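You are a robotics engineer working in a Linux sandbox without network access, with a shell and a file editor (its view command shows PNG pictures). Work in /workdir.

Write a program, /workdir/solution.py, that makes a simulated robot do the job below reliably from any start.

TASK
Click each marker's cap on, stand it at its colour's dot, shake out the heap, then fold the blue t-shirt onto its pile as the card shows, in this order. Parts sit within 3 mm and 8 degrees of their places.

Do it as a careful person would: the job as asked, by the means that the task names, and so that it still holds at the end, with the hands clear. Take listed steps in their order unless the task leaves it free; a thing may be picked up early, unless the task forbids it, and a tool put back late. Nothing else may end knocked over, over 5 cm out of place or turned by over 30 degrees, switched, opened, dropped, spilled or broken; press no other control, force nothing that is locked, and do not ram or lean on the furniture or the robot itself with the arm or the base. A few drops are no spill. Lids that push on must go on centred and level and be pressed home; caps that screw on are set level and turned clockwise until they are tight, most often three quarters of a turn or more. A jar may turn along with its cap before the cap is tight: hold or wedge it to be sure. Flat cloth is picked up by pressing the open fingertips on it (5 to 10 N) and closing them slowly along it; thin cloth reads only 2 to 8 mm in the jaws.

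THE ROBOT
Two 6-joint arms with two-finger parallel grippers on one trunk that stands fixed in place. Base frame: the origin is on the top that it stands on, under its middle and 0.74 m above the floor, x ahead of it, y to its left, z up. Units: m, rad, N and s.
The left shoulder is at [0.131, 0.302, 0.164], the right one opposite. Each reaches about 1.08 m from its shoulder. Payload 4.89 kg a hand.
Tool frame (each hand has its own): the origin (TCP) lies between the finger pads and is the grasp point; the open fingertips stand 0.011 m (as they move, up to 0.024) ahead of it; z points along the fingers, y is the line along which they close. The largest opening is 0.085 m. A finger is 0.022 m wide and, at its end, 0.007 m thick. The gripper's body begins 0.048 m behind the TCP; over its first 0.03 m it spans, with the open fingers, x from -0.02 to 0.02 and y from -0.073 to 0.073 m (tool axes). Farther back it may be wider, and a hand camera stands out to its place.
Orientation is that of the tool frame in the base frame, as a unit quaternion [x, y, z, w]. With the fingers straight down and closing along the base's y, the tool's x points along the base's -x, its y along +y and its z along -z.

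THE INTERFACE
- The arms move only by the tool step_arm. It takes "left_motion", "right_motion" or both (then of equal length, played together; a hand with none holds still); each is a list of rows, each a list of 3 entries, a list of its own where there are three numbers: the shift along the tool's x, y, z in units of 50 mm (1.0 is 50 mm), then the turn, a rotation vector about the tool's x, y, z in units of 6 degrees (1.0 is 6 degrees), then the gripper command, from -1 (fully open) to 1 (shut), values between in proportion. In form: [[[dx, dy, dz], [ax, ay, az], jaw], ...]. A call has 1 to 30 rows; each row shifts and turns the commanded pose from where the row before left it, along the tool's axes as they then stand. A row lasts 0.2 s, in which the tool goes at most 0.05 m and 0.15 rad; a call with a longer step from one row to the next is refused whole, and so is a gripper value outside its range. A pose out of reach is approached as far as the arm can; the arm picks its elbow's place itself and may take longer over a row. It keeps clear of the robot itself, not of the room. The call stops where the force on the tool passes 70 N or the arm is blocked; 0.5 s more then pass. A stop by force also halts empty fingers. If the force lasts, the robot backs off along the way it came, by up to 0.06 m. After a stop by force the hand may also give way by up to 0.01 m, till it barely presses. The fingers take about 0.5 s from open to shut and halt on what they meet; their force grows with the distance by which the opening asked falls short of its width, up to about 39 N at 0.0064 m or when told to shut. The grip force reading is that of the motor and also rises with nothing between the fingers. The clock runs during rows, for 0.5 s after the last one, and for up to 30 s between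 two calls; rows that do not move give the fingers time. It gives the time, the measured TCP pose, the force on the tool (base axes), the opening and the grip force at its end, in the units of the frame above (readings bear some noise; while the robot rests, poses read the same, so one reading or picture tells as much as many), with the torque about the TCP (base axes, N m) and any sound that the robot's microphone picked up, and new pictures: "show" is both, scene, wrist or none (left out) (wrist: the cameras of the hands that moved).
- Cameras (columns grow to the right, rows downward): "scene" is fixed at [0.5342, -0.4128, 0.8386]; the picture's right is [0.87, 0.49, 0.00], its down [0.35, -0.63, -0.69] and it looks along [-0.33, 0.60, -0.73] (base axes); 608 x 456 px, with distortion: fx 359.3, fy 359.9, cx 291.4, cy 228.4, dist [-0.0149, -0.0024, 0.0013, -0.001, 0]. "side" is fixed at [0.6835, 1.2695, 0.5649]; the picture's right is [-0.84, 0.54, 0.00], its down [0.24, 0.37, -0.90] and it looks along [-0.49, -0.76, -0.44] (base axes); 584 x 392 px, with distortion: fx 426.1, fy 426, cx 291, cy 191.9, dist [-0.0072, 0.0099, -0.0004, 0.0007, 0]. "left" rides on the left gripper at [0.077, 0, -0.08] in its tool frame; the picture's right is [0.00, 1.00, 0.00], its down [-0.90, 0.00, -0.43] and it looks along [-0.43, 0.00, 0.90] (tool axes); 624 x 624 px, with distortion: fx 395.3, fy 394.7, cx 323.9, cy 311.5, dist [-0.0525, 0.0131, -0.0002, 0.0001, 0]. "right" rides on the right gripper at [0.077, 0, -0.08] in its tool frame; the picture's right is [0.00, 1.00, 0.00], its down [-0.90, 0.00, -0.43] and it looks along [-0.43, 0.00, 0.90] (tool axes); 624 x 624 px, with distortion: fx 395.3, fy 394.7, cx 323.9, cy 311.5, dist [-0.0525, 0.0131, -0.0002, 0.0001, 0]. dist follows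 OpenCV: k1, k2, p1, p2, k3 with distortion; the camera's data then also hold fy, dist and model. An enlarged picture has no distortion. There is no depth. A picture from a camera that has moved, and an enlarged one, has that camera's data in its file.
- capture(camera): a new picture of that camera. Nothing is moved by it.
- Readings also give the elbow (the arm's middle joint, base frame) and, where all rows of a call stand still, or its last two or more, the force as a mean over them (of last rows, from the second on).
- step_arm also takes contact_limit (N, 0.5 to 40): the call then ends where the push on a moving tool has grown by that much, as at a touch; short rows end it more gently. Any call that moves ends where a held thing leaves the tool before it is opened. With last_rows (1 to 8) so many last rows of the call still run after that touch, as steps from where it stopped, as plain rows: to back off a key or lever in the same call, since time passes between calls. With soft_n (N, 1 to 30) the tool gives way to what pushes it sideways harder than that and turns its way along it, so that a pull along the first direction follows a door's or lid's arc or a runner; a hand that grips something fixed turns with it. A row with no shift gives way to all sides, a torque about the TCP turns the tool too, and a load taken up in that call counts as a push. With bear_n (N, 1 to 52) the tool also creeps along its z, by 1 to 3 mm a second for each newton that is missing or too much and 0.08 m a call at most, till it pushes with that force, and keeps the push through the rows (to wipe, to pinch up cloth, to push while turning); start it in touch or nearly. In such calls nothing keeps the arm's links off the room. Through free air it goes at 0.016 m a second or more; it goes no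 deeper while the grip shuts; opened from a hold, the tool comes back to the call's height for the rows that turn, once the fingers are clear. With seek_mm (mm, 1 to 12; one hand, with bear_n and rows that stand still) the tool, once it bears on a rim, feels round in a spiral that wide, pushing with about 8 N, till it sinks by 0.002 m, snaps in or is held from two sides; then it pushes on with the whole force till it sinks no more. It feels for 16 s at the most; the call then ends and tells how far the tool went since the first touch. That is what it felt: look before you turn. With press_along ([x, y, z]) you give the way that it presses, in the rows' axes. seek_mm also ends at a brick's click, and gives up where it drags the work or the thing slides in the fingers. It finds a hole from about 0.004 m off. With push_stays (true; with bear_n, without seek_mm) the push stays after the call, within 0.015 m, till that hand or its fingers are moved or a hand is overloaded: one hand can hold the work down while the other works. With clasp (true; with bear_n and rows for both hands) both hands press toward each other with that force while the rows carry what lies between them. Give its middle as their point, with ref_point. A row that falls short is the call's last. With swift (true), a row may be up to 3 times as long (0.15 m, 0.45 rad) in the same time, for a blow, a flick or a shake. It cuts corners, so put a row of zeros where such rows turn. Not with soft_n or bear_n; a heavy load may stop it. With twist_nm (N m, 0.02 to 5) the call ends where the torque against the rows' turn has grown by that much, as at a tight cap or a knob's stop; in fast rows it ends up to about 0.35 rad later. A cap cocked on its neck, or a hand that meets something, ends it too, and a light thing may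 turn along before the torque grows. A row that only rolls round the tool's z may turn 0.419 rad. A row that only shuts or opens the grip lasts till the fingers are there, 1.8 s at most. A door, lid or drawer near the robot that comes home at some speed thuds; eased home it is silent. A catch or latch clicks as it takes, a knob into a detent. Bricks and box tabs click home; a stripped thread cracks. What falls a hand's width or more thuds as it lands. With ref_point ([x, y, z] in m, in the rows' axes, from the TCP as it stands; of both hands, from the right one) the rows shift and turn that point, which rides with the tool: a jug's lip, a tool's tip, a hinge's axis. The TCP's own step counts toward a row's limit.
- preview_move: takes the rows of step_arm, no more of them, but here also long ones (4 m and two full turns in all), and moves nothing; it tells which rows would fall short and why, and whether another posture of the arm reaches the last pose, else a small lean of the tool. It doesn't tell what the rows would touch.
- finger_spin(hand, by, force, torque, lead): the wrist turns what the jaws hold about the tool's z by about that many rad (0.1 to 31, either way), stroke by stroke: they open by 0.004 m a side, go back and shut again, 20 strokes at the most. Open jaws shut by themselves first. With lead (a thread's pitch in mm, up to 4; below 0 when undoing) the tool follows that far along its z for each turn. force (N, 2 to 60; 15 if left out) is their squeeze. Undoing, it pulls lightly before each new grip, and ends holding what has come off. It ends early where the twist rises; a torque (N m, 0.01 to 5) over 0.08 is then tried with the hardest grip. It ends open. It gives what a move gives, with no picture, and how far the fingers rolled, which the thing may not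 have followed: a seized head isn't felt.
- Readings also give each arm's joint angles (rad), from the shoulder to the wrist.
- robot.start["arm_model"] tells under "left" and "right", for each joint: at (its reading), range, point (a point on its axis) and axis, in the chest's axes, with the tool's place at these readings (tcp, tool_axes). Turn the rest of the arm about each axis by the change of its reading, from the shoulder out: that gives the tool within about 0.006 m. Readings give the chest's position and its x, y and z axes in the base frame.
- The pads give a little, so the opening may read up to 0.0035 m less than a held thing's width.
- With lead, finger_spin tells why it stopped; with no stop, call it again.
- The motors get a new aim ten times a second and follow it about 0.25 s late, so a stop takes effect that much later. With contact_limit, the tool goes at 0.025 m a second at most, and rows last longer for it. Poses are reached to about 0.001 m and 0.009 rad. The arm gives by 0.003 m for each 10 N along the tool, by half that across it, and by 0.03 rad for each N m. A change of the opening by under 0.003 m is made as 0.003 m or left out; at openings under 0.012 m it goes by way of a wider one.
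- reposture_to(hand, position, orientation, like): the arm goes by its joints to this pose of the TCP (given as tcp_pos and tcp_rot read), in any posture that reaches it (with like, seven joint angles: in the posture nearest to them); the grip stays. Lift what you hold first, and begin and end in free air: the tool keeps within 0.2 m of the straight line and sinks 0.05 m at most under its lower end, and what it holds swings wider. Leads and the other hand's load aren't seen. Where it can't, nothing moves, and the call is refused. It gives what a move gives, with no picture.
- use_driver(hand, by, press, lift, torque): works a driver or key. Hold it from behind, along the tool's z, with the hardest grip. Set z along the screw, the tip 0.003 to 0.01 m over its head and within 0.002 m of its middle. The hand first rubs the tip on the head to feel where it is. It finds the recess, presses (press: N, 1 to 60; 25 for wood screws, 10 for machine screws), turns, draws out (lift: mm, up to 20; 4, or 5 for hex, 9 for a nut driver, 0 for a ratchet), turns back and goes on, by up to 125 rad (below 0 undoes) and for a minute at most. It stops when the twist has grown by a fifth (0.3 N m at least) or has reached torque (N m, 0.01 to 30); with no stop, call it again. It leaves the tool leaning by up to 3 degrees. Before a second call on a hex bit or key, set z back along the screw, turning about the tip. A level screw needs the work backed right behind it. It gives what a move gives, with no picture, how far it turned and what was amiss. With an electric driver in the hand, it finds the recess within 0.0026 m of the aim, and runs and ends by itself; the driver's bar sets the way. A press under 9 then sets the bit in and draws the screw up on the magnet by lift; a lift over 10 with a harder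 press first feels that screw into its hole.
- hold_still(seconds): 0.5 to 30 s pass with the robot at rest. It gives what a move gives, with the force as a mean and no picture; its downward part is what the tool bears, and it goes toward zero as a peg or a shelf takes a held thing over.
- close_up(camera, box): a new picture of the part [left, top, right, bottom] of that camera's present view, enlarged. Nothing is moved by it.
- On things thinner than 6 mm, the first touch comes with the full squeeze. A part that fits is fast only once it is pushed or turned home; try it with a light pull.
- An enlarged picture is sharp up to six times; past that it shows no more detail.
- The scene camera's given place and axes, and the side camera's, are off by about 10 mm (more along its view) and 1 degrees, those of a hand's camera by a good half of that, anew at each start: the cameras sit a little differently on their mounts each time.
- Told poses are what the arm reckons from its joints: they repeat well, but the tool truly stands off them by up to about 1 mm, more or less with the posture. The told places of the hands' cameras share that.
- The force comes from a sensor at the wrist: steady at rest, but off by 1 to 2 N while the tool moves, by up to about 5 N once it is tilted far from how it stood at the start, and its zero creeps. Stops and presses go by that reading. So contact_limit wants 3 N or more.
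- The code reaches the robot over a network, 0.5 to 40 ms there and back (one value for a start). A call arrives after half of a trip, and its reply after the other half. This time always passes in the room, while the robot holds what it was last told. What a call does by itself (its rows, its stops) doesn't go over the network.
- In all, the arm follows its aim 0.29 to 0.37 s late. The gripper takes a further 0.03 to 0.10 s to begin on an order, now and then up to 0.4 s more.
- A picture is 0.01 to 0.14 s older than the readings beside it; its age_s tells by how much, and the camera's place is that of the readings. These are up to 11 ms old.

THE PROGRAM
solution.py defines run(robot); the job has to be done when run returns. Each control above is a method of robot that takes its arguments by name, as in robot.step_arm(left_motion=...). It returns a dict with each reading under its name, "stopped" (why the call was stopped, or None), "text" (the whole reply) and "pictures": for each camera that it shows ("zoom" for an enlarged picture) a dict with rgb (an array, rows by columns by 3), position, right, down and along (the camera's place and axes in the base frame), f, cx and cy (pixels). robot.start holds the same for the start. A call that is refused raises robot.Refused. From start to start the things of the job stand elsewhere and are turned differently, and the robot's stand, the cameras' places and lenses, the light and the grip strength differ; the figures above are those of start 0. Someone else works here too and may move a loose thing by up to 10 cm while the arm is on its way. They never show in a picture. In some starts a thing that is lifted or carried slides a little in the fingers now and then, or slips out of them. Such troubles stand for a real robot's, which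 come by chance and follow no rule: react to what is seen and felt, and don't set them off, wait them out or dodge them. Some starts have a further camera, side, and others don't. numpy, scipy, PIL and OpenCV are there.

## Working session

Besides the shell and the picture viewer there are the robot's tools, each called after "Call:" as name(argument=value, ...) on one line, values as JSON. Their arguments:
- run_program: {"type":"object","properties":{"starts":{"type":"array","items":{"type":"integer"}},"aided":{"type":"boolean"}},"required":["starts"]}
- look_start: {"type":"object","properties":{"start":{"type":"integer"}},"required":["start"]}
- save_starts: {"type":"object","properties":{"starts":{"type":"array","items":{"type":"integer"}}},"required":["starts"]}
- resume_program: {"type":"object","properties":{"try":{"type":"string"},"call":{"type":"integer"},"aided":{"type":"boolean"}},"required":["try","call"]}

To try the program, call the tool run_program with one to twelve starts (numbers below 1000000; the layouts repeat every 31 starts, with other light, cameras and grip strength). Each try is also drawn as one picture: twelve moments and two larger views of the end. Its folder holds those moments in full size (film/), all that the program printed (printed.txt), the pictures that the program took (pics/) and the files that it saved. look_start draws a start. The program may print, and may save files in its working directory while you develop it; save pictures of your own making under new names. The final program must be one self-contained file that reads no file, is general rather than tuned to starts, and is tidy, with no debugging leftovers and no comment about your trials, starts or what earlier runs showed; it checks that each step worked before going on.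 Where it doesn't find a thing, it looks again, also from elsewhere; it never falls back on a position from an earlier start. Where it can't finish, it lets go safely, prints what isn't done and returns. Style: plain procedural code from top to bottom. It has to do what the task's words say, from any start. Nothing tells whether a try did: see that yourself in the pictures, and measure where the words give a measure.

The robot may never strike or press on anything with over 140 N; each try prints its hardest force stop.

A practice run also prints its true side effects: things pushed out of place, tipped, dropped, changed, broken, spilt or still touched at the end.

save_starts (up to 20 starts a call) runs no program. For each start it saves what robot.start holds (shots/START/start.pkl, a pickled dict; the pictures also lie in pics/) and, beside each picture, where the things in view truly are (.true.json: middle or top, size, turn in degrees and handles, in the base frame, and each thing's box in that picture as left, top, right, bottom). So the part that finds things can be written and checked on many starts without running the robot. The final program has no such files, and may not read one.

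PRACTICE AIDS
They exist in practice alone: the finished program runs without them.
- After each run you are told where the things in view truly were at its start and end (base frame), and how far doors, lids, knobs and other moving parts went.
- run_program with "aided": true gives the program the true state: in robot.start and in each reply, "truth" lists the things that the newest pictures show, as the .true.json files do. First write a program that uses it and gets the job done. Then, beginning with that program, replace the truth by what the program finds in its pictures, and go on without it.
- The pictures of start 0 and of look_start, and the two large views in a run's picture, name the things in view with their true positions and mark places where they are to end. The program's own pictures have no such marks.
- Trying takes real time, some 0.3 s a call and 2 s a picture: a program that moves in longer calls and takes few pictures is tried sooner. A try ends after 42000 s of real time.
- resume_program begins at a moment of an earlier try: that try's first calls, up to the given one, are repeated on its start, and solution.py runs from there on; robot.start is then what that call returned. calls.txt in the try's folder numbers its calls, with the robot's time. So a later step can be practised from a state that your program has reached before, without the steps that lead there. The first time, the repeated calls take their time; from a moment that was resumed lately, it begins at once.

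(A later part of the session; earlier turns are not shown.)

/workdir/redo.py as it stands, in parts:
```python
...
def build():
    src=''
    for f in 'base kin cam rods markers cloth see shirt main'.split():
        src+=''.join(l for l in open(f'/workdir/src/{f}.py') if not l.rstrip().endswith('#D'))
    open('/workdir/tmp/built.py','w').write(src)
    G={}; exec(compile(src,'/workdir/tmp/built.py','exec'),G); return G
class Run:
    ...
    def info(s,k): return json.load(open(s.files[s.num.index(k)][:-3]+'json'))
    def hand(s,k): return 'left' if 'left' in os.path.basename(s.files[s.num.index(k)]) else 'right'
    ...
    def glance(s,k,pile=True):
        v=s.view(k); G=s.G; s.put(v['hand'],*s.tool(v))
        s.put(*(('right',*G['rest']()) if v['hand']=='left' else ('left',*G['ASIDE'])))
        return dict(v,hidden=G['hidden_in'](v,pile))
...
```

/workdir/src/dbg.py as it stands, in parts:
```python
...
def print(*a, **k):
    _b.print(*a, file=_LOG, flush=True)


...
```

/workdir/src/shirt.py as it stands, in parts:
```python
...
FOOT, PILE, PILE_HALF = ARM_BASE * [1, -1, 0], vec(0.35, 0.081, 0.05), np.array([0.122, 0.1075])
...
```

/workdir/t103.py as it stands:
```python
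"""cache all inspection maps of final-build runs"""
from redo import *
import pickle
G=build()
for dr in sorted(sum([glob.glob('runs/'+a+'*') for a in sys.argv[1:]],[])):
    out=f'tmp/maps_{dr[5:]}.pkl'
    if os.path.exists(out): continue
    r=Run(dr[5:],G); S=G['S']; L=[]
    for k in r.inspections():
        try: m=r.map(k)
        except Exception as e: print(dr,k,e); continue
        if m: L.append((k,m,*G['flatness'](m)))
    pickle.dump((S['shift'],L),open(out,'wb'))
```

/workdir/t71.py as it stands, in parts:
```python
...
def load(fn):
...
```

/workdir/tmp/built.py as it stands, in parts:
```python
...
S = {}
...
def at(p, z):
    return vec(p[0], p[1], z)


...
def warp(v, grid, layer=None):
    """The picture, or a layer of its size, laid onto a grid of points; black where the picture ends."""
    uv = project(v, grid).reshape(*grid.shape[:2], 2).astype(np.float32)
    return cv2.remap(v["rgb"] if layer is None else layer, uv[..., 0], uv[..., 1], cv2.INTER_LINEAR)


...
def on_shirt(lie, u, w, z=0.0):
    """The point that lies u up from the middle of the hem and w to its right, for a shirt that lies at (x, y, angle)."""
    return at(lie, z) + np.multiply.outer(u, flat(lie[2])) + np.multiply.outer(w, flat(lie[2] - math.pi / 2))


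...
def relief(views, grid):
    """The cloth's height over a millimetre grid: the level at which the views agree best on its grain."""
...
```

Call:
run_program(starts=[434,435,436,437,438,439,440,441,442,443,444,445])

```text
start 434: the program ran to its end; ended at 821 s after 388 calls; force stops 0; side effects: none; picture: runs/094_start434/film.png
truly, at the start (base frame, m): red marker middle [0.34, -0.121, 0.017], turned 105.0 degrees; yellow marker middle [0.45, -0.121, 0.017], turned 105.0 degrees; green marker middle [0.285, -0.121, 0.017], turned 105.0 degrees; purple marker middle [0.395, -0.121, 0.017], turned 105.0 degrees; red marker cap middle [0.172, -0.002, 0.019], turned 171.0 degrees; yellow marker cap middle [0.1, -0.115, 0.019], turned -92.0 degrees; green marker cap middle [0.25, -0.17, 0.019], turned -82.0 degrees; purple marker cap middle [0.097, -0.161, 0.019], turned 22.0 degrees; blue t-shirt middle [0.051, 0.949, -0.005], its own corners (two of the hem, then the upper outer ends) [[0.031, 0.87, -0.038], [0.028, 0.948, -0.039], [0.151, 0.946, -0.039], [-0.032, 0.903, -0.037]], the middle of its top edge [0.12, 1.029, -0.038], 17% lying open; folded blue t-shirt middle [0.35, 0.081, 0.04], turned 91.0 degrees; folded blue t-shirt middle [0.342, 0.076, 0.019], turned 89.0 degrees; class board middle [0.285, -0.002, 0.011], turned 90.0 degrees; marker block middle [0.127, 0.108, 0.029], turned 90.0 degrees
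truly, at the end (base frame, m): red marker middle [0.119, 0.049, 0.083], turned -30.0 degrees; yellow marker middle [0.118, 0.089, 0.083], turned -29.0 degrees; green marker middle [0.12, 0.127, 0.083], turned -29.0 degrees; purple marker middle [0.119, 0.167, 0.083], turned -2.0 degrees; red marker cap middle [0.119, 0.049, 0.138], turned 73.0 degrees; yellow marker cap middle [0.118, 0.089, 0.138], turned 74.0 degrees; green marker cap middle [0.12, 0.127, 0.138], turned -15.0 degrees; purple marker cap middle [0.119, 0.167, 0.138], turned 75.0 degrees; blue t-shirt middle [0.356, 0.076, 0.063], its own corners (two of the hem, then the upper outer ends) [[0.242, 0.03, 0.065], [0.255, 0.112, 0.059], [0.328, 0.028, 0.069], [0.317, 0.124, 0.06]], the middle of its top edge [0.236, 0.072, 0.057], 27% lying open
Setback: a cap or marker isn't in the fingers.

start 435: the program ran to its end; ended at 660 s after 386 calls; force stops 0; side effects: none; picture: runs/094_start435/film.png
truly, at the start (base frame, m): red marker middle [0.34, -0.121, 0.017], turned 104.0 degrees; yellow marker middle [0.45, -0.121, 0.017], turned 104.0 degrees; green marker middle [0.285, -0.121, 0.017], turned 104.0 degrees; purple marker middle [0.395, -0.121, 0.017], turned 104.0 degrees; red marker cap middle [0.175, -0.004, 0.018], turned 82.0 degrees; yellow marker cap middle [0.137, -0.036, 0.018], turned -166.0 degrees; green marker cap middle [0.228, -0.165, 0.019], turned 161.0 degrees; purple marker cap middle [0.03, -0.103, 0.01], turned -60.0 degrees; blue t-shirt middle [0.052, 0.956, -0.005], its own corners (two of the hem, then the upper outer ends) [[0.037, 0.877, -0.038], [0.029, 0.954, -0.039], [0.152, 0.96, -0.039], [-0.028, 0.905, -0.037]], the middle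 of its top edge [0.116, 1.041, -0.038], 17% lying open; folded blue t-shirt middle [0.35, 0.081, 0.04], turned 91.0 degrees; folded blue t-shirt middle [0.342, 0.076, 0.019], turned 89.0 degrees; class board middle [0.285, -0.002, 0.011], turned 90.0 degrees; marker block middle [0.127, 0.108, 0.029], turned 90.0 degrees
truly, at the end (base frame, m): red marker middle [0.34, -0.124, 0.018], turned -90.0 degrees; yellow marker middle [0.45, -0.124, 0.018], turned -88.0 degrees; green marker middle [0.286, -0.124, 0.018], turned -22.0 degrees; purple marker middle [0.395, -0.121, 0.017], turned 103.0 degrees; red marker cap middle [0.34, -0.069, 0.019], turned 0.0 degrees; yellow marker cap middle [0.45, -0.069, 0.019], turned 0.0 degrees; green marker cap middle [0.286, -0.069, 0.018], turned 0.0 degrees; purple marker cap middle [0.03, -0.103, 0.01], turned -60.0 degrees; blue t-shirt middle [0.052, 0.956, -0.005], its own corners (two of the hem, then the upper outer ends) [[0.037, 0.877, -0.038], [0.029, 0.954, -0.039], [0.152, 0.96, -0.039], [-0.028, 0.905, -0.037]], the middle of its top edge [0.116, 1.041, -0.038], 17% lying open
Setback: a cap or marker is no longer where it was.
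Setback: the right arm finds no free way.
Setback: the right arm finds no free way.
Setback: the right arm finds no free way.
Setback: the right arm finds no free way.
Setback: the right arm finds no free way.
Setback: the right arm finds no free way.
Setback: the right arm finds no free way.
Setback: the right arm finds no free way.
Setback: the right arm finds no free way.
Setback: the right arm finds no free way.
Setback: the right arm finds no free way.
Setback: the right arm finds no free way.
Not done: the red marker doesn't stand capped at its dot.
Not done: the yellow marker doesn't stand capped at its dot.
Not done: the green marker doesn't stand capped at its dot.
Not done: the purple marker doesn't stand capped at its dot.
Not done: the blue t-shirt isn't folded onto its pile.

start 436: the program ran to its end; ended at 949 s after 429 calls; force stops 0; side effects: none; picture: runs/094_start436/film.png
truly, at the start (base frame, m): red marker middle [0.39, -0.071, 0.017], turned 105.0 degrees; yellow marker middle [0.5, -0.071, 0.017], turned 105.0 degrees; green marker middle [0.335, -0.071, 0.017], turned 105.0 degrees; purple marker middle [0.445, -0.071, 0.017], turned 105.0 degrees; red marker cap middle [0.225, 0.04, 0.019], turned -49.0 degrees; yellow marker cap middle [0.143, 0.018, 0.019], turned 164.0 degrees; green marker cap middle [0.289, -0.096, 0.019], turned 138.0 degrees; purple marker cap middle [0.189, -0.084, 0.019], turned 59.0 degrees; blue t-shirt middle [0.11, 1.012, -0.005], its own corners (two of the hem, then the upper outer ends) [[0.102, 0.932, -0.038], [0.088, 1.009, -0.039], [0.21, 1.023, -0.039], [0.034, 0.956, -0.037]], the middle of its top edge [0.168, 1.102, -0.038], 17% lying open; folded blue t-shirt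 middle [0.4, 0.131, 0.04], turned 91.0 degrees; folded blue t-shirt middle [0.392, 0.126, 0.019], turned 89.0 degrees; class board middle [0.335, 0.048, 0.011], turned 90.0 degrees; marker block middle [0.177, 0.158, 0.029], turned 90.0 degrees
truly, at the end (base frame, m): red marker middle [0.169, 0.099, 0.083], turned -30.0 degrees; yellow marker middle [0.169, 0.138, 0.083], turned -29.0 degrees; green marker middle [0.169, 0.179, 0.083], turned -30.0 degrees; purple marker middle [0.169, 0.219, 0.083], turned 2.0 degrees; red marker cap middle [0.169, 0.099, 0.138], turned -105.0 degrees; yellow marker cap middle [0.169, 0.138, 0.138], turned 46.0 degrees; green marker cap middle [0.169, 0.179, 0.138], turned -120.0 degrees; purple marker cap middle [0.169, 0.219, 0.138], turned -105.0 degrees; blue t-shirt middle [0.402, 0.127, 0.064], its own corners (two of the hem, then the upper outer ends) [[0.311, 0.082, 0.06], [0.322, 0.16, 0.061], [0.385, 0.077, 0.074], [0.366, 0.183, 0.064]], the middle of its top edge [0.278, 0.11, 0.047], 26% lying open
Setback: the yellow cap doesn't click on.
Setback: there is no room to look.

start 437: the program ran to its end; ended at 958 s after 441 calls; force stops 0; side effects: none; picture: runs/094_start437/film.png
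truly, at the start (base frame, m): red marker middle [0.39, -0.071, 0.017], turned 105.0 degrees; yellow marker middle [0.5, -0.071, 0.017], turned 105.0 degrees; green marker middle [0.335, -0.071, 0.017], turned 105.0 degrees; purple marker middle [0.445, -0.071, 0.017], turned 105.0 degrees; red marker cap middle [0.29, -0.063, 0.019], turned -131.0 degrees; yellow marker cap middle [0.179, 0.037, 0.019], turned 109.0 degrees; green marker cap middle [0.26, -0.102, 0.03], turned -90.0 degrees; purple marker cap middle [0.242, -0.14, 0.019], turned -8.0 degrees; blue t-shirt middle [0.071, 1.006, -0.005], its own corners (two of the hem, then the upper outer ends) [[0.058, 0.926, -0.038], [0.048, 1.004, -0.039], [0.171, 1.011, -0.039], [-0.008, 0.954, -0.037]], the middle of its top edge [0.133, 1.092, -0.038], 17% lying open; folded blue t-shirt middle [0.4, 0.131, 0.04], turned 91.0 degrees; folded blue t-shirt middle [0.392, 0.126, 0.019], turned 89.0 degrees; class board middle [0.335, 0.048, 0.011], turned 90.0 degrees; marker block middle [0.177, 0.158, 0.029], turned 90.0 degrees
truly, at the end (base frame, m): red marker middle [0.17, 0.1, 0.083], turned -24.0 degrees; yellow marker middle [0.169, 0.139, 0.083], turned -62.0 degrees; green marker middle [0.168, 0.179, 0.083], turned -28.0 degrees; purple marker middle [0.167, 0.219, 0.083], turned 1.0 degrees; red marker cap middle [0.17, 0.1, 0.138], turned -106.0 degrees; yellow marker cap middle [0.169, 0.139, 0.138], turned -164.0 degrees; green marker cap middle [0.168, 0.179, 0.138], turned -45.0 degrees; purple marker cap middle [0.167, 0.219, 0.138], turned -74.0 degrees; blue t-shirt middle [0.412, 0.132, 0.065], its own corners (two of the hem, then the upper outer ends) [[0.322, 0.09, 0.054], [0.338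, 0.172, 0.056], [0.374, 0.109, 0.07], [0.375, 0.196, 0.066]], the middle of its top edge [0.285, 0.099, 0.052], 26% lying open

start 438: the program ran to its end; ended at 1548 s after 704 calls; force stops 0; side effects: none; picture: runs/094_start438/film.png
truly, at the start (base frame, m): red marker middle [0.34, -0.021, 0.017], turned 105.0 degrees; yellow marker middle [0.45, -0.021, 0.017], turned 105.0 degrees; green marker middle [0.285, -0.021, 0.017], turned 105.0 degrees; purple marker middle [0.395, -0.021, 0.017], turned 105.0 degrees; red marker cap middle [0.179, -0.015, 0.019], turned -179.0 degrees; yellow marker cap middle [0.12, 0.053, 0.019], turned 173.0 degrees; green marker cap middle [0.21, -0.052, 0.03], turned -90.0 degrees; purple marker cap middle [0.109, -0.055, 0.019], turned 76.0 degrees; blue t-shirt middle [-0.03, 1.029, -0.005], its own corners (two of the hem, then the upper outer ends) [[-0.036, 0.948, -0.038], [-0.053, 1.025, -0.039], [0.069, 1.044, -0.039], [-0.104, 0.97, -0.037]], the middle of its top edge [0.024, 1.12, -0.038], 17% lying open; folded blue t-shirt middle [0.35, 0.181, 0.04], turned 91.0 degrees; class board middle [0.285, 0.098, 0.011], turned 90.0 degrees; folded blue t-shirt middle [0.342, 0.176, 0.019], turned 89.0 degrees
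truly, at the end (base frame, m): red marker middle [0.118, 0.15, 0.083], turned -32.0 degrees; yellow marker middle [0.119, 0.19, 0.083], turned -32.0 degrees; green marker middle [0.12, 0.229, 0.083], turned -32.0 degrees; purple marker middle [0.121, 0.269, 0.083], turned -2.0 degrees; red marker cap middle [0.118, 0.15, 0.138], turned 60.0 degrees; yellow marker cap middle [0.119, 0.19, 0.138], turned 73.0 degrees; green marker cap middle [0.12, 0.229, 0.138], turned 172.0 degrees; purple marker cap middle [0.121, 0.269, 0.138], turned 52.0 degrees; blue t-shirt middle [0.361, 0.169, 0.063], its own corners (two of the hem, then the upper outer ends) [[0.263, 0.19, 0.062], [0.258, 0.285, 0.048], [0.332, 0.115, 0.067], [0.327, 0.227, 0.057]], the middle of its top edge [0.25, 0.135, 0.077], 27% lying open
Setback: the marker block has been moved.
Setback: the arms have no room for a move with the shirt.
Setback: the shirt doesn't lie smoothly on the pile.

start 439: the program ran to its end; ended at 1102 s after 513 calls; force stops 0; side effects: none; picture: runs/094_start439/film.png
truly, at the start (base frame, m): red marker middle [0.34, -0.121, 0.017], turned 104.0 degrees; yellow marker middle [0.45, -0.121, 0.017], turned 104.0 degrees; green marker middle [0.285, -0.121, 0.017], turned 104.0 degrees; purple marker middle [0.395, -0.121, 0.017], turned 104.0 degrees; red marker cap middle [0.214, -0.112, 0.019], turned -177.0 degrees; yellow marker cap middle [0.1, -0.055, 0.019], turned -49.0 degrees; green marker cap middle [0.235, -0.148, 0.019], turned 159.0 degrees; purple marker cap middle [0.121, -0.235, 0.01], turned -63.0 degrees; blue t-shirt middle [-0.022, 0.94, -0.005], its own corners (two of the hem, then the upper outer ends) [[-0.03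, 0.86, -0.038], [-0.044, 0.937, -0.039], [0.078, 0.951, -0.039], [-0.098, 0.884, -0.037]], the middle of its top edge [0.036, 1.03, -0.038], 17% lying open; folded blue t-shirt middle [0.35, 0.081, 0.04], turned 91.0 degrees; folded blue t-shirt middle [0.342, 0.076, 0.019], turned 89.0 degrees; class board middle [0.285, -0.002, 0.011], turned 90.0 degrees; marker block middle [0.127, 0.108, 0.029], turned 90.0 degrees
truly, at the end (base frame, m): red marker middle [0.119, 0.047, 0.083], turned -31.0 degrees; yellow marker middle [0.119, 0.088, 0.083], turned -28.0 degrees; green marker middle [0.119, 0.128, 0.083], turned -30.0 degrees; purple marker middle [0.118, 0.169, 0.083], turned 0.0 degrees; red marker cap middle [0.119, 0.047, 0.138], turned 75.0 degrees; green marker cap middle [0.119, 0.128, 0.138], turned 61.0 degrees; blue t-shirt middle [0.36, 0.077, 0.062], its own corners (two of the hem, then the upper outer ends) [[0.249, 0.038, 0.063], [0.253, 0.123, 0.06], [0.329, 0.022, 0.072], [0.331, 0.139, 0.061]], the middle of its top edge [0.245, 0.075, 0.054], 27% lying open
Setback: a move was stopped: stopped in row 4 (right hand): the held thing left the tool; the commanded pose is now the measured one.

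start 440: the program ran to its end; ended at 811 s after 381 calls; force stops 0; side effects: none; picture: runs/094_start440/film.png
truly, at the start (base frame, m): red marker middle [0.34, -0.121, 0.017], turned 105.0 degrees; yellow marker middle [0.45, -0.121, 0.017], turned 105.0 degrees; green marker middle [0.285, -0.121, 0.017], turned 105.0 degrees; purple marker middle [0.395, -0.121, 0.017], turned 105.0 degrees; red marker cap middle [0.172, -0.115, 0.019], turned 69.0 degrees; yellow marker cap middle [0.103, -0.028, 0.019], turned -44.0 degrees; green marker cap middle [0.187, -0.184, 0.019], turned 46.0 degrees; purple marker cap middle [0.15, -0.177, 0.019], turned -161.0 degrees; blue t-shirt middle [0.004, 0.951, -0.005], its own corners (two of the hem, then the upper outer ends) [[0.007, 0.87, -0.038], [-0.018, 0.944, -0.039], [0.101, 0.976, -0.039], [-0.063, 0.884, -0.037]], the middle of its top edge [0.048, 1.048, -0.038], 18% lying open; folded blue t-shirt middle [0.35, 0.081, 0.04], turned 91.0 degrees; folded blue t-shirt middle [0.342, 0.076, 0.019], turned 89.0 degrees; class board middle [0.285, -0.002, 0.011], turned 90.0 degrees
truly, at the end (base frame, m): red marker middle [0.118, 0.049, 0.083], turned -29.0 degrees; yellow marker middle [0.118, 0.087, 0.083], turned -30.0 degrees; green marker middle [0.118, 0.127, 0.083], turned -30.0 degrees; purple marker middle [0.117, 0.168, 0.083], turned 0.0 degrees; red marker cap middle [0.118, 0.049, 0.138], turned 61.0 degrees; yellow marker cap middle [0.118, 0.087, 0.138], turned 71.0 degrees; green marker cap middle [0.118, 0.127, 0.138], turned 45.0 degrees; purple marker cap middle [0.117, 0.168, 0.138], turned 96.0 degrees; blue t-shirt middle [0.354, 0.072, 0.063], its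 own corners (two of the hem, then the upper outer ends) [[0.254, 0.026, 0.06], [0.279, 0.122, 0.061], [0.323, 0.022, 0.07], [0.305, 0.093, 0.055]], the middle of its top edge [0.236, 0.08, 0.064], 26% lying open
Setback: the fingers met something on their way down.

start 441: the program ran to its end; ended at 744 s after 374 calls; force stops 0; side effects: none; picture: runs/094_start441/film.png
truly, at the start (base frame, m): red marker middle [0.34, -0.121, 0.017], turned 105.0 degrees; yellow marker middle [0.45, -0.121, 0.017], turned 105.0 degrees; green marker middle [0.285, -0.121, 0.017], turned 105.0 degrees; purple marker middle [0.395, -0.121, 0.017], turned 105.0 degrees; red marker cap middle [0.171, -0.009, 0.019], turned 131.0 degrees; yellow marker cap middle [0.152, -0.053, 0.019], turned 152.0 degrees; green marker cap middle [0.177, -0.137, 0.019], turned -172.0 degrees; purple marker cap middle [0.119, -0.176, 0.019], turned -58.0 degrees; blue t-shirt middle [0.072, 0.946, -0.005], its own corners (two of the hem, then the upper outer ends) [[0.066, 0.865, -0.038], [0.049, 0.942, -0.039], [0.171, 0.961, -0.039], [-0.002, 0.887, -0.037]], the middle of its top edge [0.126, 1.037, -0.038], 17% lying open; folded blue t-shirt middle [0.35, 0.081, 0.04], turned 91.0 degrees; folded blue t-shirt middle [0.342, 0.076, 0.019], turned 89.0 degrees; class board middle [0.285, -0.002, 0.011], turned 90.0 degrees; marker block middle [0.127, 0.108, 0.029], turned 90.0 degrees
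truly, at the end (base frame, m): red marker middle [0.118, 0.047, 0.083], turned -31.0 degrees; yellow marker middle [0.118, 0.088, 0.083], turned -27.0 degrees; green marker middle [0.118, 0.128, 0.083], turned -30.0 degrees; purple marker middle [0.117, 0.169, 0.083], turned 1.0 degrees; red marker cap middle [0.118, 0.047, 0.138], turned 44.0 degrees; yellow marker cap middle [0.118, 0.088, 0.138], turned 45.0 degrees; green marker cap middle [0.118, 0.128, 0.138], turned 60.0 degrees; purple marker cap middle [0.117, 0.169, 0.138], turned 105.0 degrees; blue t-shirt middle [0.354, 0.072, 0.064], its own corners (two of the hem, then the upper outer ends) [[0.248, 0.065, 0.067], [0.303, 0.105, 0.066], [0.33, 0.027, 0.068], [0.311, 0.112, 0.06]], the middle of its top edge [0.233, 0.072, 0.065], 26% lying open

start 442: the program ran to its end; ended at 855 s after 418 calls; force stops 0; side effects: none; picture: runs/094_start442/film.png
truly, at the start (base frame, m): red marker middle [0.34, -0.021, 0.017], turned 104.0 degrees; yellow marker middle [0.45, -0.021, 0.017], turned 104.0 degrees; green marker middle [0.285, -0.021, 0.017], turned 104.0 degrees; purple marker middle [0.395, -0.021, 0.017], turned 104.0 degrees; red marker cap middle [0.195, -0.006, 0.019], turned 179.0 degrees; yellow marker cap middle [0.107, 0.014, 0.019], turned -2.0 degrees; green marker cap middle [0.231, -0.048, 0.019], turned 180.0 degrees; purple marker cap middle [0.062, -0.045, 0.01], turned 178.0 degrees; blue t-shirt middle [-0.023, 1.049, -0.005], its own corners (two of the hem, then the upper outer ends) [[-0.031, 0.969, -0.038], [-0.045, 1.046, -0.039], [0.077, 1.06, -0.039], [-0.099, 0.993, -0.037]], the middle of its top edge [0.035, 1.139, -0.038],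 17% lying open; folded blue t-shirt middle [0.35, 0.181, 0.04], turned 91.0 degrees; folded blue t-shirt middle [0.342, 0.176, 0.019], turned 89.0 degrees; class board middle [0.285, 0.098, 0.011], turned 90.0 degrees; marker block middle [0.127, 0.208, 0.029], turned 90.0 degrees
truly, at the end (base frame, m): red marker middle [0.116, 0.15, 0.083], turned -28.0 degrees; yellow marker middle [0.117, 0.189, 0.083], turned -28.0 degrees; green marker middle [0.118, 0.23, 0.083], turned -29.0 degrees; purple marker middle [0.117, 0.27, 0.083], turned 2.0 degrees; red marker cap middle [0.116, 0.15, 0.138], turned -134.0 degrees; yellow marker cap middle [0.117, 0.189, 0.138], turned -135.0 degrees; green marker cap middle [0.118, 0.23, 0.138], turned 60.0 degrees; purple marker cap middle [0.117, 0.27, 0.138], turned -46.0 degrees; blue t-shirt middle [0.351, 0.18, 0.063], its own corners (two of the hem, then the upper outer ends) [[0.253, 0.134, 0.06], [0.276, 0.227, 0.06], [0.34, 0.191, 0.063], [0.293, 0.183, 0.056]], the middle of its top edge [0.273, 0.196, 0.083], 26% lying open
Setback: a cap or marker isn't in the fingers.

start 443: the program ran to its end; ended at 1364 s after 613 calls; force stops 0; side effects: none; picture: runs/094_start443/film.png
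truly, at the start (base frame, m): red marker middle [0.34, -0.021, 0.017], turned 104.0 degrees; yellow marker middle [0.45, -0.021, 0.017], turned 104.0 degrees; green marker middle [0.285, -0.021, 0.017], turned 104.0 degrees; purple marker middle [0.395, -0.021, 0.017], turned 104.0 degrees; red marker cap middle [0.183, -0.016, 0.018], turned -169.0 degrees; yellow marker cap middle [0.026, 0.076, 0.01], turned -1.0 degrees; green marker cap middle [0.237, -0.048, 0.018], turned 147.0 degrees; purple marker cap middle [0.092, -0.055, 0.018], turned 51.0 degrees; blue t-shirt middle [-0.003, 1.051, -0.005], its own corners (two of the hem, then the upper outer ends) [[-0.005, 0.971, -0.038], [-0.026, 1.046, -0.039], [0.095, 1.071, -0.039], [-0.074, 0.989, -0.037]], the middle of its top edge [0.046, 1.146, -0.038], 17% lying open; folded blue t-shirt middle [0.35, 0.181, 0.04], turned 91.0 degrees; folded blue t-shirt middle [0.342, 0.176, 0.019], turned 89.0 degrees; class board middle [0.285, 0.098, 0.011], turned 90.0 degrees
truly, at the end (base frame, m): red marker middle [0.12, 0.147, 0.083], turned -30.0 degrees; yellow marker middle [0.12, 0.186, 0.083], turned -28.0 degrees; green marker middle [0.119, 0.227, 0.083], turned -26.0 degrees; purple marker middle [0.12, 0.267, 0.083], turned 3.0 degrees; red marker cap middle [0.12, 0.147, 0.138], turned -109.0 degrees; yellow marker cap middle [0.12, 0.186, 0.138], turned -135.0 degrees; green marker cap middle [0.119, 0.227, 0.138], turned -103.0 degrees; purple marker cap middle [0.12, 0.267, 0.138], turned 105.0 degrees; blue t-shirt middle [0.358, 0.179, 0.065], its own corners (two of the hem, then the upper outer ends) [[0.229, 0.179, 0.062], [0.29, 0.22, 0.065], [0.358, 0.137, 0.08], [0.365, 0.223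, 0.06]], the middle of its top edge [0.247, 0.178, 0.074], 25% lying open
Setback: a move was stopped: stopped in row 3 (right hand): the arm was blocked (forearm on something outside); the commanded pose is now the measured one.

start 444: the program ran to its end; ended at 1754 s after 764 calls; force stops 0; side effects: none; picture: runs/094_start444/film.png
truly, at the start (base frame, m): red marker middle [0.34, -0.021, 0.017], turned 105.0 degrees; yellow marker middle [0.45, -0.021, 0.017], turned 105.0 degrees; green marker middle [0.285, -0.021, 0.017], turned 105.0 degrees; purple marker middle [0.395, -0.021, 0.017], turned 105.0 degrees; red marker cap middle [0.18, -0.014, 0.019], turned -38.0 degrees; yellow marker cap middle [0.118, 0.01, 0.019], turned 107.0 degrees; green marker cap middle [0.236, -0.082, 0.019], turned 177.0 degrees; purple marker cap middle [0.155, -0.065, 0.019], turned -113.0 degrees; blue t-shirt middle [-0.029, 1.059, -0.005], its own corners (two of the hem, then the upper outer ends) [[-0.031, 0.978, -0.038], [-0.052, 1.053, -0.039], [0.069, 1.077, -0.039], [-0.101, 0.996, -0.037]], the middle of its top edge [0.021, 1.152, -0.038], 17% lying open; folded blue t-shirt middle [0.35, 0.181, 0.04], turned 91.0 degrees; class board middle [0.285, 0.098, 0.011], turned 90.0 degrees; folded blue t-shirt middle [0.342, 0.176, 0.019], turned 89.0 degrees
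truly, at the end (base frame, m): red marker middle [0.12, 0.148, 0.083], turned -27.0 degrees; yellow marker middle [0.118, 0.188, 0.083], turned -29.0 degrees; green marker middle [0.117, 0.227, 0.083], turned -28.0 degrees; purple marker middle [0.117, 0.267, 0.083], turned -2.0 degrees; red marker cap middle [0.12, 0.148, 0.138], turned 76.0 degrees; yellow marker cap middle [0.118, 0.188, 0.138], turned -134.0 degrees; green marker cap middle [0.117, 0.227, 0.138], turned -105.0 degrees; purple marker cap middle [0.117, 0.267, 0.138], turned 106.0 degrees; blue t-shirt middle [0.348, 0.17, 0.063], its own corners (two of the hem, then the upper outer ends) [[0.257, 0.135, 0.059], [0.246, 0.211, 0.061], [0.336, 0.158, 0.078], [0.307, 0.221, 0.06]], the middle of its top edge [0.264, 0.176, 0.079], 26% lying open
Setback: the fingers met something on their way down.
Setback: the arms have no room for a move with the shirt.
Setback: the shirt doesn't lie square on the pile.
Setback: the shirt doesn't lie smoothly on the pile.
Setback: the shirt isn't folded.
Not done: the blue t-shirt isn't folded onto its pile.

start 445: the program ran to its end; ended at 795 s after 399 calls; force stops 0; side effects: none; picture: runs/094_start445/film.png
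truly, at the start (base frame, m): red marker middle [0.34, -0.021, 0.017], turned 105.0 degrees; yellow marker middle [0.45, -0.021, 0.017], turned 105.0 degrees; green marker middle [0.285, -0.021, 0.017], turned 105.0 degrees; purple marker middle [0.395, -0.021, 0.017], turned 105.0 degrees; red marker cap middle [0.16, 0.089, 0.019], turned 120.0 degrees; yellow marker cap middle [0.11, 0.078, 0.019], turned -112.0 degrees; green marker cap middle [0.247, -0.061, 0.019], turned 97.0 degrees; purple marker cap middle [0.09, -0.077, 0.019], turned 57.0 degrees; blue t-shirt middle [0.059, 1.055, -0.005], its own corners (two of the hem, then the upper outer ends) [[0.063, 0.974, -0.038], [0.037, 1.048, -0.039], [0.156, 1.081, -0.039], [-0.007, 0.987, -0.037]], the middle of its top edge [0.102, 1.152, -0.038], 17% lying open; folded blue t-shirt middle [0.35, 0.181, 0.04], turned 91.0 degrees; folded blue t-shirt middle [0.342, 0.176, 0.019], turned 89.0 degrees; class board middle [0.285, 0.098, 0.011], turned 90.0 degrees
truly, at the end (base frame, m): red marker middle [0.121, 0.149, 0.083], turned -29.0 degrees; yellow marker middle [0.12, 0.189, 0.083], turned -29.0 degrees; green marker middle [0.121, 0.227, 0.083], turned -30.0 degrees; purple marker middle [0.122, 0.268, 0.083], turned 0.0 degrees; red marker cap middle [0.121, 0.149, 0.138], turned 44.0 degrees; yellow marker cap middle [0.12, 0.189, 0.138], turned -105.0 degrees; green marker cap middle [0.121, 0.227, 0.138], turned -136.0 degrees; purple marker cap middle [0.122, 0.268, 0.138], turned -108.0 degrees; blue t-shirt middle [0.348, 0.177, 0.063], its own corners (two of the hem, then the upper outer ends) [[0.269, 0.167, 0.065], [0.251, 0.196, 0.06], [0.344, 0.198, 0.064], [0.299, 0.207,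 0.059]], the middle of its top edge [0.232, 0.201, 0.052], 26% lying open
Setback: a cap or marker isn't in the fingers.
```

```bash
cd /workdir; cat redo.py; python t103.py 094; W=280 N=4 python t105.py 094 | cut -c1-120
```

```text
import sys,glob,json,os,re,cv2,numpy as np,traceback,math
from scipy.spatial.transform import Rotation as Rot
from fake import Fake
def build():
    src=''
    for f in 'base kin cam rods markers cloth see shirt main'.split():
        src+=''.join(l for l in open(f'/workdir/src/{f}.py') if not l.rstrip().endswith('#D'))
    open('/workdir/tmp/built.py','w').write(src)
    G={}; exec(compile(src,'/workdir/tmp/built.py','exec'),G); return G
class Run:
    def __init__(s,name,G=None):
        s.dr=glob.glob('/workdir/runs/'+name)[0]; s.G=G=G or build(); s.st=int(re.search(r'start(\d+)',s.dr)[1])
        s.files=sorted(glob.glob(s.dr+'/pics/*.png'),key=lambda f:int(os.path.basename(f).split('_')[0]))
        s.num=[int(os.path.basename(f).split('_')[0]) for f in s.files]
        s.fake=Fake(s.st%31,G); G['S'].clear(); G['begin'](s.fake)
        views=[]; seen_left=False
        for k,f in zip(s.num,s.files):
            if k==0: continue
            if 'left' in f: seen_left=True
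            elif seen_left: break
            views.append(s.view(k))
        G['fit_mounts'](views); G['place_room'](G['dots_middle']())
        S=G['S']
        S['block moved']=-G['Y']*max(0,S['shift'][1]-0.01-S['shift'][0]/3)
        S['dots']={c:d+S['block moved'] for c,d in S['dots'].items()}
        for c in G['COLOURS']: S['rods'][c,'standing']=G['standing_rod'](c)
    def info(s,k): return json.load(open(s.files[s.num.index(k)][:-3]+'json'))
    def hand(s,k): return 'left' if 'left' in os.path.basename(s.files[s.num.index(k)]) else 'right'
    def view(s,k):
        f=s.files[s.num.index(k)]; d=s.info(k); d['rgb']=np.ascontiguousarray(cv2.imread(f)[:,:,::-1])
        return s.G['view'](d,s.hand(k))
    def put(s,hand,p,R,w=0.085):
        r=s.fake.r=dict(s.fake.r); r[hand+'_tcp_pos']=list(p); r[hand+'_tcp_rot']=Rot.from_matrix(R).as_quat().tolist(); r[hand+'_gripper_width']=w; s.G['S']['last']=r
    def tool(s,v):
        a=math.asin(0.4314); C=np.array([[0,1,0],[-math.cos(a),0,-math.sin(a)],[-math.sin(a),0,math.cos(a)]]).T
        R=v['told'][1]@C.T; return v['told'][0]-R@s.G['CAMERA'],R
    def glance(s,k,pile=True):
        v=s.view(k); G=s.G; s.put(v['hand'],*s.tool(v))
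        s.put(*(('right',*G['rest']()) if v['hand']=='left' else ('left',*G['ASIDE'])))
        return dict(v,hidden=G['hidden_in'](v,pile))
    def inspections(s):
        return [k for k in s.num if k and s.hand(k)=='left' and s.info(k)['position'][2]>0.55]
    def map(s,k,z=0.003):
        return s.G['cloth_map']([s.glance(k),s.glance(s.num[s.num.index(k)+1])],z)
class Done(Exception): pass
if __name__=='__main__':
    np.set_printoptions(precision=3,suppress=True,linewidth=200)
    r=Run(sys.argv[1]); G=r.G; S=G['S']; print('shift',S['shift'],'best',G['best_lie']())
    def stop(*a): raise Done
    G['inspect']=stop; G['hanging_length']=stop
    opt=G['options']; last=[None]
    def options(hand,point,*a): last[0]=(hand,point); return opt(hand,point,*a)
    G['options']=options; r.fake.thick=0.003
    for k in [int(a) for a in sys.argv[2:]] or r.inspections():
        m=r.map(k); lie,share,widest=G['flatness'](m); print('==',k,lie*[1,1,57.3],f'share {share:.2f} widest {widest:.3f} shoulder y',G['on_shirt'](lie,*G['HALF_SHIRT'][5])[1].round(3))
        keep=dict(r.fake.r)
        for step,*facts in list(G['next_steps'](m,[]))[:int(os.environ.get('N',3))]:
            r.fake.r=S['last']=dict(keep)
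            try: step(*facts); res='ok'
            except Done: res='ok'
            except G['Stuck'] as e: res=f"STUCK {e} {[f.name for f in traceback.extract_tb(e.__traceback__)][1:]} {last[0]}"
            print('  ',step.__name__,facts[1]*([1,1,57.3] if step.__name__!='shake_out' else 1),facts[2:],res)
094_start434 416 [-0.117  0.129 -0.106  0.101] [ 0.009 -0.001]
094_start436 448 [-0.114  0.127 -0.106  0.099] [ 0.019 -0.002]
094_start437 461 [-0.118  0.123 -0.105  0.105] [0.014 0.001]
094_start438 489 [-0.115  0.129 -0.113  0.095] [ 0.013 -0.015]
094_start438 735 [-0.121  0.113 -0.123  0.115] [ 0.003 -0.015]
094_start439 534 [-0.121  0.123 -0.105  0.099] [ 0.009 -0.   ]
094_start440 395 [-0.117  0.131 -0.115  0.096] [ 0.016 -0.006]
094_start441 390 [-0.114  0.134 -0.111  0.092] [ 0.021 -0.01 ]
094_start442 438 [-0.112  0.119 -0.104  0.105] [0.015 0.012]
094_start443 640 [-0.116  0.133 -0.11   0.099] [ 0.008 -0.004]
094_start444 472 [-0.116  0.122 -0.104  0.124] [0.008 0.001]
094_start444 748 [-0.11   0.122 -0.112  0.102] [0.023 0.003]
094_start445 406 [-0.111  0.134 -0.098  0.097] [0.024 0.006]
```

View /workdir/tmp/a.png

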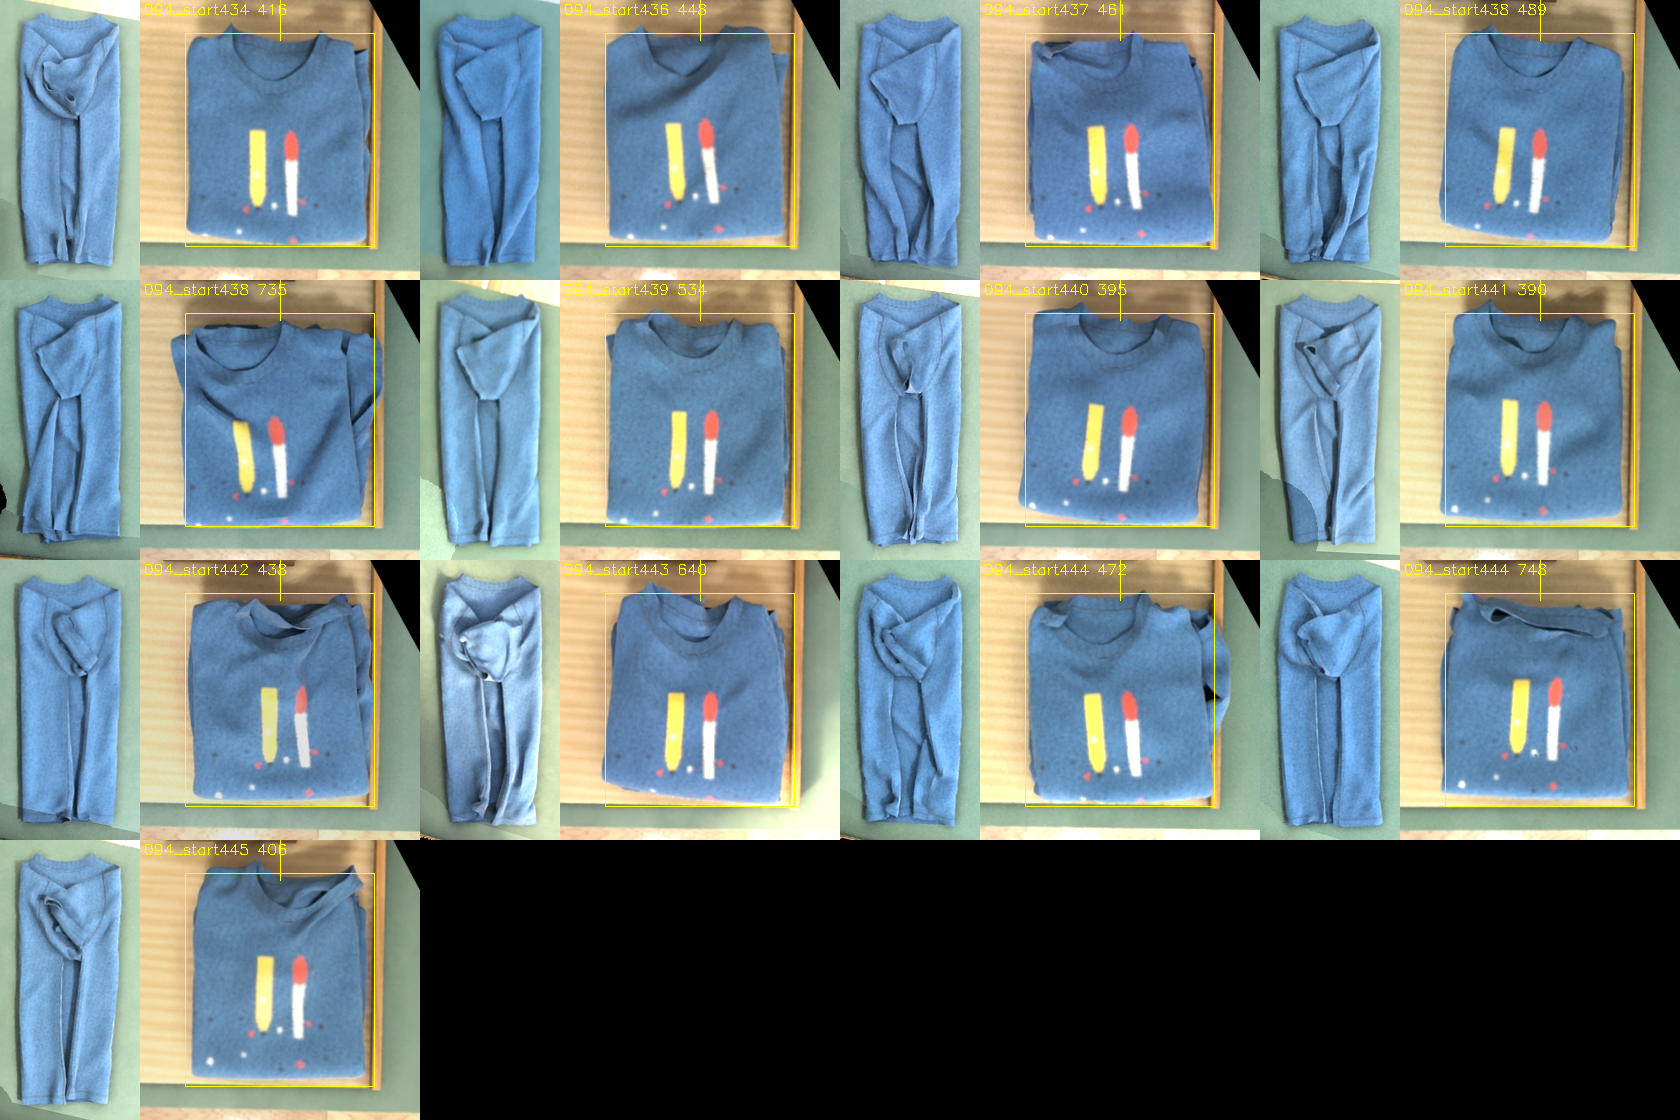

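```bash
cd /workdir && cat > t117.py <<'E'
"""relief of every pile check in final-build runs"""
from redo import *
import pickle
np.set_printoptions(precision=3,suppress=True,linewidth=200)
G=build(); globals().update({k:v for k,v in G.items() if k[0]!='_'}); ims=[]
for a in sys.argv[2:]:
    name,b=a.split(':'); r=Run(name,G); i=r.num.index(int(b))+1; pile=np.r_[(PILE+S['shift'])[:2],np.pi]
    while i+2<len(r.num) and all(r.hand(k)=='right' and abs(np.linalg.norm(np.array(r.info(k)['position'])-at(pile,0.06))-0.33)<0.012 for k in r.num[i:i+3]):
        views=[r.glance(k,False) for k in r.num[i:i+3]]
        grid=on_shirt(pile,*np.mgrid[-0.10:0.10:0.001,-0.08:0.08:0.001]); h=relief(views,grid); level=np.median(h)
        print(name,r.num[i],f'level {level:.3f} max {h.max()-level:.3f} at',np.array(np.unravel_index(h.argmax(),h.shape)),f'low {np.percentile(h[:-25],3):.3f} collar {h[-20:,50:-50].mean()-level:.4f}',flush=True)
        pic=warp(views[1],grid+h[...,None]*Z)[::-1,:,::-1]; hm=cv2.applyColorMap(np.clip((h-0.05)/0.05*255,0,255).astype(np.uint8),cv2.COLORMAP_JET)[::-1]
        im=np.hstack([pic,hm]).copy(); cv2.putText(im,f'{name[9:]} {r.num[i]}',(3,190),0,0.5,(0,255,255),1); ims.append(im); i+=3
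pickle.dump(ims,open(f'tmp/ims{sys.argv[1]}.pkl','wb'))
E
(python t117.py 1 094_start438:489 094_start438:735 094_start442:438 094_start434:416 094_start436:448 > tmp/o1 & python t117.py 2 094_start444:748 094_start445:406 094_start443:640 094_start441:390 094_start440:395 094_start437:461 094_start439:534 > tmp/o2; wait); cat tmp/o1 tmp/o2; python - <<'E'
import pickle,numpy as np,cv2
ims=sum([pickle.load(open(f'/workdir/tmp/ims{i}.pkl','rb')) for i in (1,2)],[]); n=5; ims+=[np.zeros_like(ims[0])]*(-len(ims)%n)
cv2.imwrite('/workdir/tmp/a.png',np.vstack([np.hstack(ims[i:i+n]) for i in range(0,len(ims),n)]))
E
```

```text
094_start438 491 level 0.077 max 0.013 at [  7 152] low 0.071 collar -0.0022
094_start438 504 level 0.077 max 0.010 at [ 59 147] low 0.071 collar -0.0018
094_start438 516 level 0.078 max 0.008 at [ 49 145] low 0.072 collar -0.0019
094_start438 528 level 0.077 max 0.008 at [ 68 148] low 0.071 collar -0.0008
094_start438 737 level 0.075 max 0.010 at [ 31 117] low 0.069 collar -0.0030
094_start442 440 level 0.076 max 0.010 at [ 94 157] low 0.068 collar -0.0034
094_start434 418 level 0.074 max 0.013 at [0 0] low 0.070 collar -0.0069
094_start436 450 level 0.077 max 0.010 at [11  0] low 0.069 collar -0.0128
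094_start444 750 level 0.075 max 0.020 at [190  24] low 0.068 collar 0.0033
094_start444 763 level 0.075 max 0.021 at [169 131] low 0.068 collar 0.0044
094_start444 774 level 0.074 max 0.016 at [175 132] low 0.067 collar 0.0011
094_start444 784 level 0.075 max 0.013 at [178 135] low 0.068 collar 0.0016
094_start445 408 level 0.074 max 0.016 at [195 134] low 0.067 collar -0.0004
094_start445 420 level 0.075 max 0.013 at [99 65] low 0.068 collar -0.0021
094_start443 642 level 0.079 max 0.010 at [  9 128] low 0.068 collar -0.0079
094_start441 392 level 0.075 max 0.016 at [ 11 159] low 0.070 collar -0.0087
094_start441 402 level 0.076 max 0.008 at [ 50 157] low 0.072 collar -0.0090
094_start440 397 level 0.074 max 0.021 at [  0 142] low 0.068 collar -0.0078
094_start440 410 level 0.074 max 0.009 at [  0 130] low 0.069 collar -0.0082
094_start437 463 level 0.077 max 0.012 at [76 44] low 0.066 collar -0.0195
094_start439 536 level 0.073 max 0.015 at [  9 152] low 0.067 collar -0.0066
094_start439 548 level 0.073 max 0.009 at [108  29] low 0.067 collar -0.0075
```

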